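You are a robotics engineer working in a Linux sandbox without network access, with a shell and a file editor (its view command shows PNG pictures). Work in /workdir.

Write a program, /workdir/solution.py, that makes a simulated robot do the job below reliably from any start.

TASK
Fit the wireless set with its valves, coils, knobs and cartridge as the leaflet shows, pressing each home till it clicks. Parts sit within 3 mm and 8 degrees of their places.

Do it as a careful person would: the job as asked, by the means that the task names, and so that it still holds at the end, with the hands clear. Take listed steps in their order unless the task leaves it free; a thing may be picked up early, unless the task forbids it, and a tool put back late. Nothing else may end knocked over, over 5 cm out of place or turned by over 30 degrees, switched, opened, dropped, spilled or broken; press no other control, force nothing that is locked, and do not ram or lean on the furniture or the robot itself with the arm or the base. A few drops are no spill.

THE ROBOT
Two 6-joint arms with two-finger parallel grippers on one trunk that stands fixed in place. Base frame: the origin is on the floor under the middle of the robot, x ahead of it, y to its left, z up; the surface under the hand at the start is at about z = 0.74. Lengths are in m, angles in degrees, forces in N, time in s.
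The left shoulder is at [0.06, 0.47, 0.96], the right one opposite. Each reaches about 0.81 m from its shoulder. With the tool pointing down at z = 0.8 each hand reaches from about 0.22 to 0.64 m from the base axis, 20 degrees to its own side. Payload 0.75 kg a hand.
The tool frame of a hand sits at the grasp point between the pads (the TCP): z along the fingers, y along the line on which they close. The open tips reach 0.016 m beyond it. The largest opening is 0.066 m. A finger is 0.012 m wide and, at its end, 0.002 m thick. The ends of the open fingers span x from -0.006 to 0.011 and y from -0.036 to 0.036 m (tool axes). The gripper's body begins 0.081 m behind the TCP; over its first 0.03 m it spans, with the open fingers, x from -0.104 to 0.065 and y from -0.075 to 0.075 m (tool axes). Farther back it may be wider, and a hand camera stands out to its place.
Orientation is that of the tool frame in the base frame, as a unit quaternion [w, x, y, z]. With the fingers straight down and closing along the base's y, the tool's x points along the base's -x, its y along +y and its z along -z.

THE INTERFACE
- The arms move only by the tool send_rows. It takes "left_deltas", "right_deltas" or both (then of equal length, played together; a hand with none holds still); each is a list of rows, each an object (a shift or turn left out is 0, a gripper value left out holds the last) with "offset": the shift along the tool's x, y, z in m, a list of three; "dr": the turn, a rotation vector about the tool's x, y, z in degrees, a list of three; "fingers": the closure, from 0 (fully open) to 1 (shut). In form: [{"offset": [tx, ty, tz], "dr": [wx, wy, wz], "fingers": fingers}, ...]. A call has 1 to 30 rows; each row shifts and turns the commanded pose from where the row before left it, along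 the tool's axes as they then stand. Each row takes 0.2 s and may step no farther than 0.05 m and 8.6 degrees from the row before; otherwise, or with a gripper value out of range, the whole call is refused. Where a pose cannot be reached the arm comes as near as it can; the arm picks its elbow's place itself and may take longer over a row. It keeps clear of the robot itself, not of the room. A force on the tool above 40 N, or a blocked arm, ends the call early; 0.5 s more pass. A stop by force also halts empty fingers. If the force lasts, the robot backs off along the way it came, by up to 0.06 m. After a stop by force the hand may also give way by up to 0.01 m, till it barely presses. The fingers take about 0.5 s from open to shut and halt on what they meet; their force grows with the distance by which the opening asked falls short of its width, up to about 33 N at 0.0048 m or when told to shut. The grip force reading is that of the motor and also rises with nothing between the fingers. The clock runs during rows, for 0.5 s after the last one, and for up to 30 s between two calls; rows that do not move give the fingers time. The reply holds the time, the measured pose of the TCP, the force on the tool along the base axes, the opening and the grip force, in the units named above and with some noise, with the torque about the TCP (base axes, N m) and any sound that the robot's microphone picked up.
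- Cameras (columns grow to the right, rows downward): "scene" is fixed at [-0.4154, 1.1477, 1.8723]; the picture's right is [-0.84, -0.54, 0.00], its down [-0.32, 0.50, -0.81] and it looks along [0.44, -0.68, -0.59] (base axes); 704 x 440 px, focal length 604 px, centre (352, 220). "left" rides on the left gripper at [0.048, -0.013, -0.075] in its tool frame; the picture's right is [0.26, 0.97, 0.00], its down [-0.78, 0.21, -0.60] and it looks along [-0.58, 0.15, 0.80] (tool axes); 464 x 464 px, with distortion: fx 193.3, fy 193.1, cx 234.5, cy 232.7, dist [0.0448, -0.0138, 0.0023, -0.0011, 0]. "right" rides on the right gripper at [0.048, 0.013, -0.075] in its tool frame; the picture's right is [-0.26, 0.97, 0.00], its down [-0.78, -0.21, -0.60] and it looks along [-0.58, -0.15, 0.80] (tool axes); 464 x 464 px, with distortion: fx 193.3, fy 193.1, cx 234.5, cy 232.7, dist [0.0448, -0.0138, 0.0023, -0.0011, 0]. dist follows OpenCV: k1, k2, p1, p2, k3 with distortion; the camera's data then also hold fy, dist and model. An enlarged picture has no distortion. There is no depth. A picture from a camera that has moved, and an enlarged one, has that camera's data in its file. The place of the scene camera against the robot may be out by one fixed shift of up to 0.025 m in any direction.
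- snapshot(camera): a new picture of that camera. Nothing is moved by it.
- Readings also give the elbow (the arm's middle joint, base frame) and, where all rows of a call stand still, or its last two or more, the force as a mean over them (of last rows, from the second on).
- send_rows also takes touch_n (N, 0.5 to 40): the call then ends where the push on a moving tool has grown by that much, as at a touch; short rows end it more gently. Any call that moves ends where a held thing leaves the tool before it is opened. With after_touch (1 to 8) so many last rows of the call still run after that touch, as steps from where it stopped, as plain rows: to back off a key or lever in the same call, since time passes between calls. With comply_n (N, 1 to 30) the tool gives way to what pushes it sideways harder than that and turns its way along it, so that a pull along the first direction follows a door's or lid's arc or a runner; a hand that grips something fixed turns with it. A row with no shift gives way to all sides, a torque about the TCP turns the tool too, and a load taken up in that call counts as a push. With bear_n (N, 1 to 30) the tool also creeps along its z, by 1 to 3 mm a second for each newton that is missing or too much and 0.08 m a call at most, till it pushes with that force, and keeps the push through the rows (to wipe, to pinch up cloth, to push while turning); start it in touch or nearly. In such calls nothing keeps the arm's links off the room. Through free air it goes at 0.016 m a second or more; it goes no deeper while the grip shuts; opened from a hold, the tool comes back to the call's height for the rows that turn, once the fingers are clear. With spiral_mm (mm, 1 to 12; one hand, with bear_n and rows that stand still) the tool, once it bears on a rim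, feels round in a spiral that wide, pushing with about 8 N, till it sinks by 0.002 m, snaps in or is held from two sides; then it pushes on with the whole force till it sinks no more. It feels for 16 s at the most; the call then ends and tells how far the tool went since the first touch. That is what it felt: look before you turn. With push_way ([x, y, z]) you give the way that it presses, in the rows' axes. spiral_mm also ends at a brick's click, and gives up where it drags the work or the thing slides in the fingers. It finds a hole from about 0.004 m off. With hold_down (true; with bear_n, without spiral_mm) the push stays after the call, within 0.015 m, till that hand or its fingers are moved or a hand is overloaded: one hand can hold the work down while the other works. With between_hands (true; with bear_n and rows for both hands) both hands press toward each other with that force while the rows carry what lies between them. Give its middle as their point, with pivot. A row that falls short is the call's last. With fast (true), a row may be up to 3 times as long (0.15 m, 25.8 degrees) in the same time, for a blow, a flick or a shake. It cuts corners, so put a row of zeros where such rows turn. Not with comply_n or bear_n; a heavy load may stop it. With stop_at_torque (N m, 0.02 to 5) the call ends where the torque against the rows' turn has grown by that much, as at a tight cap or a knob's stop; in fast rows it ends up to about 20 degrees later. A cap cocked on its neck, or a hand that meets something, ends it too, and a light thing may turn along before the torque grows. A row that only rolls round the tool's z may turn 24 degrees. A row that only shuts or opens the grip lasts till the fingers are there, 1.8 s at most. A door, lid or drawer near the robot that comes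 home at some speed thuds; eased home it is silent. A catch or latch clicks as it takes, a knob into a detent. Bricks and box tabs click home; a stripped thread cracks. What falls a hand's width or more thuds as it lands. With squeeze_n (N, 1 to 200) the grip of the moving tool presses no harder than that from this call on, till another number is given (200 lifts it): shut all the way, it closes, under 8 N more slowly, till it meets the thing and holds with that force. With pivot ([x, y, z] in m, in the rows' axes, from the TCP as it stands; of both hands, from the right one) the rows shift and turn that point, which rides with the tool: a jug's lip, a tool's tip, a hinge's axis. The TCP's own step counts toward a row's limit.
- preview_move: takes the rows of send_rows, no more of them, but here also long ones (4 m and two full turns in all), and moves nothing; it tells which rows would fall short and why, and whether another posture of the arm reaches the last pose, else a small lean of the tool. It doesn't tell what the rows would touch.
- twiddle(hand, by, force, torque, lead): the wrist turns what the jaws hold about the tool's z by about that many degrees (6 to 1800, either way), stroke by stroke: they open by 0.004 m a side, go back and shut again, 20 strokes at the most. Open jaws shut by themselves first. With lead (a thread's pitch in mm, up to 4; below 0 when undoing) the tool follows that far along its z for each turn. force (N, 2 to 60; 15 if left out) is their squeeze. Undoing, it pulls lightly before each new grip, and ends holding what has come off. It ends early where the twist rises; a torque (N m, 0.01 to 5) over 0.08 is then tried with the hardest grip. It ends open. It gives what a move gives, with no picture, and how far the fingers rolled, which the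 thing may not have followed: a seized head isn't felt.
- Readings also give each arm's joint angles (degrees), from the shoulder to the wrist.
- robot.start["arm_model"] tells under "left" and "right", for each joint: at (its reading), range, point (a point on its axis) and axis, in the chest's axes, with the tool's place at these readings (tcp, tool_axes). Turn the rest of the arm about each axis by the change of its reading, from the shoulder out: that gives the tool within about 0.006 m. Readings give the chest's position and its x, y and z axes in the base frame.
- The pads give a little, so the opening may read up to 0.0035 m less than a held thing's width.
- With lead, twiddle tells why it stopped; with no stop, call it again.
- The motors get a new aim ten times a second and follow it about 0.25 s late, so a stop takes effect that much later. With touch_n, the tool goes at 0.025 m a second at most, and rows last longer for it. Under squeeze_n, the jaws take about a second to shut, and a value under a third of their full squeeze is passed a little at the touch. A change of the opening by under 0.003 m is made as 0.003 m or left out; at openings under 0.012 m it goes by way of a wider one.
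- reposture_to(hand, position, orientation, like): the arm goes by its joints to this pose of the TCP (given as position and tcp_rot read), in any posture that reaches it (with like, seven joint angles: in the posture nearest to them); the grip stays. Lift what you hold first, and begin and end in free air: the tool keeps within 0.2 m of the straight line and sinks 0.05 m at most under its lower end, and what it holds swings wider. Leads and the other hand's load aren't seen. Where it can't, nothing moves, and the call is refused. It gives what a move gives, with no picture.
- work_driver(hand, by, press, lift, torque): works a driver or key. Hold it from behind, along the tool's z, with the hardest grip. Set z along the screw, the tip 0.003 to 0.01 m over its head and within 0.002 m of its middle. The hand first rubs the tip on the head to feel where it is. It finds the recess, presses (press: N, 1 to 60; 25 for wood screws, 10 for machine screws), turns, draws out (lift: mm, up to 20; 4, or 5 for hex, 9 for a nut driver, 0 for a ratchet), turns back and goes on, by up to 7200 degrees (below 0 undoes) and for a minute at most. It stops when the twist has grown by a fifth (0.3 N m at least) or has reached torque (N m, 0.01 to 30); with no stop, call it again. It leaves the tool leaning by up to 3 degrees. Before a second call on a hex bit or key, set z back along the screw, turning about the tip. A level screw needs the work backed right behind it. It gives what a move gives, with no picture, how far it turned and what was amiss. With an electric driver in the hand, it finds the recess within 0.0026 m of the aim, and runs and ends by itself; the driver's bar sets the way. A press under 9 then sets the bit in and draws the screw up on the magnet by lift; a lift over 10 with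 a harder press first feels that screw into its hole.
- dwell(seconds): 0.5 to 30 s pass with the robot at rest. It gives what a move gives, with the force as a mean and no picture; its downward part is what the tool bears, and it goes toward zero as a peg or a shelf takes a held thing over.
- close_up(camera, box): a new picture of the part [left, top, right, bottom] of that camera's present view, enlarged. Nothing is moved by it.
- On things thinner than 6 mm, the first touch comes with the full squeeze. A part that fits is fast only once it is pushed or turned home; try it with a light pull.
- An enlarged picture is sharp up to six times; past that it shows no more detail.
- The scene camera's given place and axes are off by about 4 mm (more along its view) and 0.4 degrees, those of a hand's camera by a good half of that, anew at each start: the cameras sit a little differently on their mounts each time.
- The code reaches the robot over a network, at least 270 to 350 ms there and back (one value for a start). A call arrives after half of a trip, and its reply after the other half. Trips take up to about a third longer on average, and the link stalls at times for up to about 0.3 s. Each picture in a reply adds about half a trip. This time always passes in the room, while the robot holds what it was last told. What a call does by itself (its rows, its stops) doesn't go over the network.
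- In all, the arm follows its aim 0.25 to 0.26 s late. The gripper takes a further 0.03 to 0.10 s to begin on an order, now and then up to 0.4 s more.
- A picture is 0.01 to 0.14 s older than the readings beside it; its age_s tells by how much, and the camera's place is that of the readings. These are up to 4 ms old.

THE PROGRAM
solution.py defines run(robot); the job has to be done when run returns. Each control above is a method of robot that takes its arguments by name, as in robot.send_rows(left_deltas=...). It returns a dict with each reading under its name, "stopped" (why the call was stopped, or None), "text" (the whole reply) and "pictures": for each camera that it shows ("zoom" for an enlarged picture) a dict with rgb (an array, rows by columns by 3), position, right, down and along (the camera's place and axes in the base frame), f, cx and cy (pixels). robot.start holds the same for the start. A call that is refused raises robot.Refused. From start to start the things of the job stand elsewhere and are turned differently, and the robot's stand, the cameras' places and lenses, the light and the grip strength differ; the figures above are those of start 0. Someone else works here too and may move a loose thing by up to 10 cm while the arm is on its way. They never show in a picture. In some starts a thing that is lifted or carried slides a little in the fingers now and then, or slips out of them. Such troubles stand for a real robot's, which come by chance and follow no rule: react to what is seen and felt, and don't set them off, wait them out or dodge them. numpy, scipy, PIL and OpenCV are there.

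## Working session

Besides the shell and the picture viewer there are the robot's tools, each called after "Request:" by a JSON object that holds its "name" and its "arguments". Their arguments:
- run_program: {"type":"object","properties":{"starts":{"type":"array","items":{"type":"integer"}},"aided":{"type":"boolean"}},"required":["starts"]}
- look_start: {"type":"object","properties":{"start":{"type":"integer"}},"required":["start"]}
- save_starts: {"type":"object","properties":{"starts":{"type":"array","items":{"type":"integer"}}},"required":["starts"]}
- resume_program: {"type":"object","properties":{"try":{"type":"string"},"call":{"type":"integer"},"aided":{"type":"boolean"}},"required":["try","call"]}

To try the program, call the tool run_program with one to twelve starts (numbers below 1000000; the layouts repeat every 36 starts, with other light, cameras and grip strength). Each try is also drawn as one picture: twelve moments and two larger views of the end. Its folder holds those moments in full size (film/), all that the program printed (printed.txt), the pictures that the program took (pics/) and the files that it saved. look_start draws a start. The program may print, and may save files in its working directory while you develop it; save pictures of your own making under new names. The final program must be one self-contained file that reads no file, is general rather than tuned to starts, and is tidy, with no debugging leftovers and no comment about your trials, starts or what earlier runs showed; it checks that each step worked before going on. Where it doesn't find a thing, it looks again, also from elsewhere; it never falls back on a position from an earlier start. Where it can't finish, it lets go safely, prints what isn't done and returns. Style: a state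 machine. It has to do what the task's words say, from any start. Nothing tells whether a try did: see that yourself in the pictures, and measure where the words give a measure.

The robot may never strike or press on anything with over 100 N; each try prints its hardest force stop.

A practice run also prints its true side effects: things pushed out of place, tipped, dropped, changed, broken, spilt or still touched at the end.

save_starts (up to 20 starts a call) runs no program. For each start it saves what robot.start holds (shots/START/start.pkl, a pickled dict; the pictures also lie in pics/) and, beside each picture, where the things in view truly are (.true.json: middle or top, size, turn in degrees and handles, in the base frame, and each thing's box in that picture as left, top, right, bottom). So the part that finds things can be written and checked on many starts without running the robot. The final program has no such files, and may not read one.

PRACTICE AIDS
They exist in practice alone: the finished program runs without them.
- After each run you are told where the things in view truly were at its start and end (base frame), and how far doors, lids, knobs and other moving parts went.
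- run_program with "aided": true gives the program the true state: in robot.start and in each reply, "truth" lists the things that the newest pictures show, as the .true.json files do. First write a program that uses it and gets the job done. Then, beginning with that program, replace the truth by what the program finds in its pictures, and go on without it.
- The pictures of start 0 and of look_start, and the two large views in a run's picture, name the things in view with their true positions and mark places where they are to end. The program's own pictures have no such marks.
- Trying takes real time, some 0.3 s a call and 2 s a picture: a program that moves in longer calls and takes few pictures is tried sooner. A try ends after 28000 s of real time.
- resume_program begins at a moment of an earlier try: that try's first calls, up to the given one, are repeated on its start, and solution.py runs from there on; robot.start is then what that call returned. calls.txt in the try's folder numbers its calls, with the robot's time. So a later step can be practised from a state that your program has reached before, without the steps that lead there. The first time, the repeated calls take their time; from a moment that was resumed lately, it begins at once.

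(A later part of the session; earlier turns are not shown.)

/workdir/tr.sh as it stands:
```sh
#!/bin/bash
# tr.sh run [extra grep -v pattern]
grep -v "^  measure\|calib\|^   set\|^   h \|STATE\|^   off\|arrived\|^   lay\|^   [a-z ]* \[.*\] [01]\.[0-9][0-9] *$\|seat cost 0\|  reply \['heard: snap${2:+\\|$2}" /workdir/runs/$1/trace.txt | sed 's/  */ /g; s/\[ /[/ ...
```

Request:
{"name": "run_program", "arguments": {"starts": [0,1]}}

```text
start 0: the program ran to its end; ended at 552 s after 374 calls; force stops 21, the hardest at 44 N; side effects: none; picture: runs/030_start0/film.png
truly, at the start (base frame, m): wireless set middle [0.414, -0.041, 0.782], turned -94.0 degrees; radio valve middle [0.676, -0.481, 0.758], turned -41.0 degrees; radio valve middle [0.403, -0.458, 0.758], turned -50.0 degrees; radio valve middle [0.462, -0.536, 0.758], turned -84.0 degrees; red coil middle [0.325, 0.384, 0.749], turned 5.0 degrees; green coil middle [0.579, 0.129, 0.749], turned -155.0 degrees; tuning knob middle [0.373, 0.22, 0.751], turned 179.0 degrees; tuning knob middle [0.242, 0.245, 0.751], turned -23.0 degrees; yellow cartridge middle [0.34, -0.265, 0.746], turned -13.0 degrees; coil block middle [0.495, 0.264, 0.752], turned -90.0 degrees; cartridge rest middle [0.38, -0.346, 0.746], turned -90.0 degrees
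truly, at the end (base frame, m): wireless set middle [0.379, -0.012, 0.782], turned -108.0 degrees; radio valve middle [0.676, -0.481, 0.758], turned -41.0 degrees; radio valve middle [0.403, -0.458, 0.758], turned -50.0 degrees; radio valve middle [0.462, -0.536, 0.758], turned -84.0 degrees; red coil middle [0.325, 0.384, 0.749], turned 5.0 degrees; green coil middle [0.579, 0.129, 0.749], turned -155.0 degrees; tuning knob middle [0.368, 0.101, 0.821], turned 72.0 degrees; tuning knob middle [0.237, -0.023, 0.758], turned 104.0 degrees; cartridge rest middle [0.38, -0.346, 0.746], turned -90.0 degrees
Giving up: no way to fit the knob.
Not done: a knob is not pressed home.
Not done: a red coil is not pressed home.
Not done: a green coil is not pressed home.
Not done: a valve is not pressed home.
Not done: a valve is not pressed home.
Not done: a valve is not pressed home.

start 1: the program ran to its end; ended at 1316 s after 929 calls; force stops 0; side effects: none; picture: runs/030_start1/film.png
truly, at the start (base frame, m): wireless set middle [0.431, -0.049, 0.782], turned -89.0 degrees; radio valve middle [0.319, -0.337, 0.758], turned 106.0 degrees; radio valve middle [0.587, -0.308, 0.758], turned -15.0 degrees; radio valve middle [0.567, -0.457, 0.758], turned -10.0 degrees; red coil middle [0.648, 0.239, 0.749], turned -106.0 degrees; green coil middle [0.275, 0.332, 0.749], turned 154.0 degrees; tuning knob middle [0.431, 0.331, 0.751], turned 62.0 degrees; tuning knob middle [0.298, 0.251, 0.751], turned 161.0 degrees; yellow cartridge middle [0.366, -0.43, 0.746], turned 133.0 degrees; cartridge rest middle [0.381, -0.346, 0.746], turned -92.0 degrees; valve block middle [0.49, -0.381, 0.752], turned -90.0 degrees; coil block middle [0.558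, 0.278, 0.752], turned -81.0 degrees; leaflet middle [0.751, -0.081, 0.873], turned -94.0 degrees
truly, at the end (base frame, m): wireless set middle [0.431, -0.049, 0.782], turned -89.0 degrees; radio valve middle [0.248, -0.044, 0.757], turned -89.0 degrees; radio valve middle [0.484, -0.319, 0.782], turned 171.0 degrees; radio valve middle [0.484, -0.103, 0.858], turned -179.0 degrees; red coil middle [0.473, 0.104, 0.847], turned 91.0 degrees; green coil middle [0.474, 0.055, 0.847], turned 92.0 degrees; tuning knob middle [0.388, -0.155, 0.821], turned -42.0 degrees; tuning knob middle [0.384, 0.055, 0.821], turned 61.0 degrees; yellow cartridge middle [0.386, -0.051, 0.816], turned -89.0 degrees; cartridge rest middle [0.381, -0.346, 0.746], turned -92.0 degrees; valve block middle [0.49, -0.381, 0.752], turned -90.0 degrees
Giving up: the set is not where it was.
Not done: a valve is not pressed home.
Not done: a valve is not pressed home.
```

```bash
cd /workdir && ./tr.sh 030_start0 | sed -n 1,90p
```

```text
bounds [192.5 830. -750. 552.5] 
MOVE cartridge right 1.5 [352.4 -265.8 743.1] 
 grip right 1.7 opening 29 tilt 15 True
at grip [1. 0.4 -3. 0.6 0.2 -0.3] [1.6 0.6 13.7]
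width 10.5 11.0
held 72 [-0.1 -6.1 -2.5 -0.1 3.8 0.6] merit 0.53
held 73 [0.3 -0. -0.6 0.1 0.6 0. ] merit 0.55
 ENTRY cartridge 1 [0.6 2.2 1.8] aside [0.2 1.7 0. ] bias [0. 0. 0.]
 ENTRY cartridge 2 [0.1 0.1 1.4] aside [-0.2 -0.3 0. ] bias [0.2 0.3 0.9]
 press 7 [-0.1 -0.2 -0.9] [0.6 1.1 7.4]
 press 10 [-0. -0. -1.3] [-2.1 -2.4 9. ]
 press 13 [-0. -0.1 -1.7] [-2. -2.5 12. ]
 press 16 [-0.2 -1. -5.1] [1. 1. 12.6]
 PRESSED height 1.8 tilt 2.4 slid 0.5 ['heard: snap']
 CHECK cartridge 91 [0. 0.1 3.3 0. -0.2 -0.4] merit 0.72 clicked True
MOVE knob left 0.0 [383.4 222.1 749.6] 
 grip left 0.0 opening 48 tilt 10 True
at grip [-0.6 -1. -1.5 -0.2 0.1 0.3] [-3.8 1.9 3.5]
width 29.3 30.5
held 97 [-0.5 -0.1 0.1 -0.3 0.5 0. ] merit 0.85
held 98 [0.1 0. -0.1 0.1 -0. -0.1] merit 0.91
 ENTRY knob 1 [-0.5 0.5 -8.3] aside [0.3 6.2 0. ] bias [0. 0. 0.]
 press 7 [-0.2 -0.1 -5. ] [1.3 -1.3 4.8]
 PRESSED height 0.9 tilt 0.8 slid 0.0 []
 press 7 [0.5 -0.6 -0.2] [0.8 -0.1 12. ]
 press 10 [0.6 -0.8 -0.2] [0.6 0.8 15.7]
 press 13 [0.5 -0. -1.2] [0.6 0.5 17.9]
 PRESSED height -0.4 tilt 1.0 slid 0.0 ['heard: snap']
 CHECK knob 112 [0. -0.1 0.1 -0.1 0.2 0.1] merit 0.90 clicked True
MOVE knob left 0.5 [252.7 245.6 751.4] 
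 grip left 0.5 opening 48 tilt 40 True
at grip [-0.4 1.6 -1. -0.1 0.3 -0.1] [4.1 -0.4 6.2]
width 29.6 30.5
held 119 [-0.9 1.8 0.7 0.2 -0.1 0.5] merit 0.71
held 120 [0. 0. -0. -0.1 -0. -0. ] merit 0.84
 ENTRY knob 1 [0.5 1. -0.6] aside [-0.1 2. 0. ] bias [0. 0. 0.]
 ENTRY knob 2 [0.2 0.1 -1.1] aside [-0.9 1.8 0. ] bias [0.3 -0.5 -0.3]
 ENTRY knob 3 [0.8 -0.3 -2.7] aside [-2.3 4.1 0. ] bias [0.7 -1.1 -0.7]
 press 7 [0.3 0.2 -2.6] [0.7 -1.9 4.1]
 PRESSED height 9.7 tilt 2.2 slid 0.0 []
 press 7 [-0.2 0.1 -2.8] [0.9 -2.8 4.3]
 PRESSED height 6.5 tilt 2.7 slid 0.0 []
 press 7 [0.1 0.2 -2. ] [1.9 -5.2 4.4]
 press 10 [0.4 -0. -3.9] [2.1 -3.4 8.1]
 PRESSED height 2.6 tilt 3.1 slid 0.0 []
 press 7 [-0. 0.2 -0.4] [0.1 -0.1 7. ]
 press 10 [-0.1 0.2 -1.1] [1.1 -2.9 10.8]
 press 13 [-0. 0.3 -1.2] [-1. 1.6 14.1]
 press 16 [0. 0.2 -2.1] [3.7 -8. 15.2]
TROUBLE the set is not where it was
 reply ['stopped in row 7 (left hand): the force on the tool passed its limit at 40 N (the readings are from after the stop); the commanded pose is now the measured one']
TROUBLE the left arm was stopped: stopped in row 7 (left hand): the force on the tool passed its limit at 40 N (the readings are from after the stop); the commanded pose 
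 reply ['stopped in row 6 (left hand): the force on the tool passed its limit at 40 N (the readings are from after the stop); the commanded pose is now the measured one']
TROUBLE the left arm was stopped: stopped in row 6 (left hand): the force on the tool passed its limit at 40 N (the readings are from after the stop); the commanded pose 
 reply ['stopped in row 7 (left hand): the force on the tool passed its limit at 40 N (the readings are from after the stop); the commanded pose is now the measured one']
TROUBLE the left arm was stopped: stopped in row 7 (left hand): the force on the tool passed its limit at 40 N (the readings are from after the stop); the commanded pose 
 reply ['stopped in row 8 (left hand): the force on the tool passed its limit at 40 N (the readings are from after the stop); the commanded pose is now the measured one']
TROUBLE the left arm was stopped: stopped in row 8 (left hand): the force on the tool passed its limit at 40 N (the readings are from after the stop); the commanded pose 
 reply ['stopped in row 8 (left hand): the force on the tool passed its limit at 40 N (the readings are from after the stop); the commanded pose is now the measured one']
TROUBLE the left arm was stopped: stopped in row 8 (left hand): the force on the tool passed its limit at 40 N (the readings are from after the stop); the commanded pose 
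 reply ['stopped in row 7 (left hand): the force on the tool passed its limit at 40 N (the readings are from after the stop); the commanded pose is now the measured one']
TROUBLE the left arm was stopped: stopped in row 7 (left hand): the force on the tool passed its limit at 40 N (the readings are from after the stop); the commanded pose 
 reply ['stopped in row 8 (left hand): the force on the tool passed its limit at 40 N (the readings are from after the stop); the commanded pose is now the measured one']
TROUBLE the left arm was stopped: stopped in row 8 (left hand): the force on the tool passed its limit at 40 N (the readings are from after the stop); the commanded pose 
 reply ['stopped in row 2 (left hand): the force on the tool passed its limit at 40 N (the readings are from after the stop); the commanded pose is now the measured one']
TROUBLE the left arm was stopped: stopped in row 2 (left hand): the force on the tool passed its limit at 40 N (the readings are from after the stop); the commanded pose 
 reply ['heard: pop']
held 149 [-1.1 0. 2. 3.9 -14.2 7.4] merit 0.93
TROUBLE the set is not where it was
 seat cost inf
held 152 [-0.1 0.2 0.1 -0.8 -0.2 0.1] merit 0.73
 reply ['stopped in row 7 (left hand): the force on the tool passed its limit at 40 N (the readings are from after the stop); the commanded pose is now the measured one']
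TROUBLE the left arm was stopped: stopped in row 7 (left hand): the force on the tool passed its limit at 40 N (the readings are from after the stop); the commanded pose 
 seat cost inf
held 153 [-0.4 -0.1 -1.1 0.2 0.8 2.6] merit 0.70
 reply ['stopped in row 7 (left hand): the force on the tool passed its limit at 42 N (the readings are from after the stop); the commanded pose is now the measured one']
TROUBLE the left arm was stopped: stopped in row 7 (left hand): the force on the tool passed its limit at 42 N (the readings are from after the stop); the commanded pose 
 seat cost inf
held 154 [0. -0.1 -0.7 0.8 -2.4 0.1] merit 0.74
 reply ['stopped in row 6 (left hand): the force on the tool passed its limit at 40 N (the readings are from after the stop); the commanded pose is now the measured one']
TROUBLE the left arm was stopped: stopped in row 6 (left hand): the force on the tool passed its limit at 40 N (the readings are from after the stop); the commanded pose 
 seat cost inf
held 155 [0. -0. -0.2 0.2 -1.4 0.1] merit 0.75
 reply ['stopped in row 6 (left hand): the force on the tool passed its limit at 40 N (the readings are from after the stop); the commanded pose is now the measured one']
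TROUBLE the left arm was stopped: stopped in row 6 (left hand): the force on the tool passed its limit at 40 N (the readings are from after the stop); the commanded pose 
 seat cost inf
held 156 [0.1 -0. -0.1 -0.1 -1.4 0.3] merit 0.70
 reply ['stopped in row 7 (left hand): the force on the tool passed its limit at 42 N (the readings are from after the stop); the commanded pose is now the measured one']
TROUBLE the left arm was stopped: stopped in row 7 (left hand): the force on the tool passed its limit at 42 N (the readings are from after the stop); the commanded pose 
 seat cost inf
```

```bash
cd /workdir && grep -n "^   set" runs/030_start0/trace.txt | sed -n 14,32p; ./tr.sh 030_start1 | sed -n '/MOVE valve/,$p' | grep -v "^ press" | head -70
```

```text
172:   set 107 [ 1.2 -1.1  0.1 -0.1  0.2 -0.1] 0.92 457
179:   set 109 [ 1.1 -1.2  0.1 -0.2  0.1 -0.1] 0.92 465
182:   set 111 [ 0.8 -1.3 -0.1  0.2  0.2 -0.2] 0.85 443
203:   set 121 [ 0.7  0.6  1.3 -0.2  0.2 -0.1] 0.91 484
205:   set 123 [ 1.3  0.2  1.7 -0.3 -0.2 -0.3] 0.85 337
209:   set 125 [ 0.2 -0.4  2.4 -0.4  0.2 -0.3] 0.85 233
214:   set 127 [ 0.4 -0.1  2.5 -0.   0.2  0. ] 0.79 159
218:   set 129 [ 0.2 -0.1  1.9 -0.1  0.5 -0.2] 0.85 227
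222:   set 131 [ 0.5  0.   1.8 -0.1  0.4 -0. ] 0.91 274
227:   set 133 [ 0.1  0.1  2.3  0.2  0.3 -0. ] 0.78 154
231:   set 135 [ 0.2  0.3  1.6 -0.2  0.5 -0.2] 0.85 246
235:   set 137 [ 0.7  0.7  1.6 -0.2  0.  -0.2] 0.88 251
240:   set 139 [0.2 0.3 2.2 0.5 0.2 0. ] 0.81 153
245:   set 141 [0.  0.3 2.  0.4 0.3 0.1] 0.84 142
249:   set 143 [ 0.5  2.9  1.1 -0.  -0.  -1.2] 0.71 108
254:   set 145 [ 0.6  0.3  2.4  0.4  0.5 -0.1] 0.80 98
262:   set 147 [ 1.3  7.8 11.   0.4  0.2 -0.1] 0.44 42
263:   set 147 [ 0.7 -2.1 13.8  0.6  0.4  0. ] 0.56 65
298:   set 150 [-0.2  4.   2.3  0.   0.2 -0.2] 0.02 12
MOVE valve right 0.7 [311.9 -335.8 756.2] 
 grip right 0.7 opening 56 tilt 10 True
at grip [0.4 -0.2 0.7 -0.3 -0.3 0.1] [-5.4 -1.1 1.8]
width 34.9 38.0
held 286 [1.2 1.2 -1.1 -0.3 -0.1 -0.6] merit 0.88
held 287 [-0.1 0. -0.5 0.5 -0.8 0.4] merit 0.72
TROUBLE the set is not where it was
held 290 [0.1 -0.2 0.3 0.1 0.4 0.2] merit 0.78
TROUBLE the set is not where it was
held 293 [-0.1 0.2 -0. -0.9 -0.2 -0.5] merit 0.80
TROUBLE the set is not where it was
held 296 [0. 0.1 0.3 0.2 0.4 -0.1] merit 0.80
TROUBLE the set is not where it was
held 299 [-0. 0. -0.1 -0.1 -0.1 -0. ] merit 0.81
TROUBLE the set is not where it was
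held 304 [0. 0. -0.2 -0.2 0.2 -0. ] merit 0.82
TROUBLE the set is not where it was
held 307 [0. 0. 0.1 0. 0. -0. ] merit 0.80
TROUBLE the set is not where it was
held 310 [-0. -0. -0. -0. 0. 0.] merit 0.80
TROUBLE the set is not where it was
held 313 [-0. 0. -0.1 0.1 -0.2 -0. ] merit 0.80
TROUBLE the set is not where it was
held 316 [-0. -0.1 0.1 -0.2 0.1 0.1] merit 0.81
TROUBLE the set is not where it was
held 319 [0. 0. 0.1 -0.1 0.1 -0. ] merit 0.79
TROUBLE the set is not where it was
held 322 [-0. 0. 0.1 0.1 0. 0. ] merit 0.82
TROUBLE the set is not where it was
held 325 [0. -0. -0.1 -0.2 0. 0. ] merit 0.81
held 326 [-0. 0.3 -0.4 0.7 0.1 -0.2] merit 0.82
MOVE valve right 1.7 [558.8 -456.4 756.8] 
 grip right 1.4 opening 56 tilt 33 True
at grip [0.1 0.2 0. -0.5 0.2 0.5] [4.5 -2.9 4.3]
width 35.4 38.0
held 341 [-0.2 -0. -1.5 -0. 0.5 -0.7] merit 0.69
held 342 [0.4 0. 0.5 -0.4 -1.7 -0.4] merit 0.81
 ENTRY valve 1 [-1.4 0.2 -0.6] aside [-2.2 0.5 0. ] bias [0. 0. 0.]
 ENTRY valve 2 [-1.4 0.4 0.3] aside [-1. 0.3 0. ] bias [0.4 -0.1 -0.3]
 PRESSED height 7.8 tilt 2.6 slid 0.2 []
 PRESSED height 5.9 tilt 2.6 slid 0.2 []
 PRESSED height 2.4 tilt 2.0 slid 0.4 ['heard: snap']
 CHECK valve 366 [-0.1 0. 1.3 -0.3 -0.6 0. ] merit 0.41 clicked True
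MOVE valve right 0.1 [579. -307.7 757.4] 
 grip right 0.1 opening 56 tilt 35 True
at grip [2. 0.8 -0.1 1.3 0.4 0.2] [1.2 1.1 3.7]
width 35.6 38.0
held 381 [-0. 1.4 -1.8 0.7 0.8 -0.2] merit 0.69
 reply ['heard: thud', 'stopped in row 8 (right hand): the held thing left the tool; the commanded pose is now the measured one']
TROUBLE the right arm was stopped: stopped in row 8 (right hand): the held thing left the tool; the commanded pose is now the measured one
MOVE valve right 1.5 [274.9 -135. 758. ] 
 grip right 1.5 opening 56 tilt 8 True
at grip [-0.2 -0.3 0.1 -0.2 0.4 0.1] [-2.8 -4.4 2.9]
width 35.8 38.0
held 389 [0.9 -0.6 -1.9 -0.3 0.7 -0.1] merit 0.82
held 390 [-0.1 -0.1 0.5 -0.1 -0.9 -0. ] merit 0.75
TROUBLE the set is not where it was
held 393 [0.2 -0.1 1.1 -0.3 1.1 -0. ] merit 0.81
TROUBLE the set is not where it was
held 396 [0. -0.1 0.4 0.1 0.4 0.1] merit 0.80
TROUBLE the set is not where it was
held 399 [-0. 0. 0.1 -0.2 0.1 -0.1] merit 0.80
TROUBLE the set is not where it was
held 402 [0. 0.1 0.1 0.1 0.2 -0.1] merit 0.79
TROUBLE the set is not where it was
held 405 [-0.1 -0. -0.5 0.3 -0.6 0. ] merit 0.84
TROUBLE the set is not where it was
held 408 [-0. -0. -0. 0.1 -0.1 -0. ] merit 0.82
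TROUBLE the set is not where it was
held 411 [-0. 0. 0.1 -0.2 0. -0.1] merit 0.82
```

```bash
cd /workdir && wc -l src/*.py && cat build.sh tr.sh
```

```text
   126 src/a_geom.py
   280 src/b_shapes.py
   235 src/c_models.py
   236 src/d_arm.py
    54 src/dev0.py
    20 src/dev1.py
    17 src/e1.py
    30 src/e10.py
    10 src/e11.py
    21 src/e12.py
    19 src/e13.py
    23 src/e14.py
    37 src/e2.py
    10 src/e3.py
    27 src/e4.py
    16 src/e5.py
    28 src/e6.py
    11 src/e7.py
    14 src/e8.py
    18 src/e9.py
    65 src/e_find.py
   191 src/e_scene.py
   212 src/f_plan.py
   361 src/g_job.py
    27 src/kin.py
    52 src/zdev.py
  2140 total
#!/bin/bash
# build.sh [final]
cd /workdir; cat src/[a-h]_*.py > solution.py; [ "$1" = final ] || cat src/zdev.py >> solution.py; python3 -c "import ast;ast.parse(open('solution.py').read())"
#!/bin/bash
# tr.sh run [extra grep -v pattern]
grep -v "^  measure\|calib\|^   set\|^   h \|STATE\|^   off\|arrived\|^   lay\|^   [a-z ]* \[.*\] [01]\.[0-9][0-9] *$\|seat cost 0\|  reply \['heard: snap${2:+\\|$2}" /workdir/runs/$1/trace.txt | sed 's/  */ /g; s/\[ /[/g' | cut -c1-170
```

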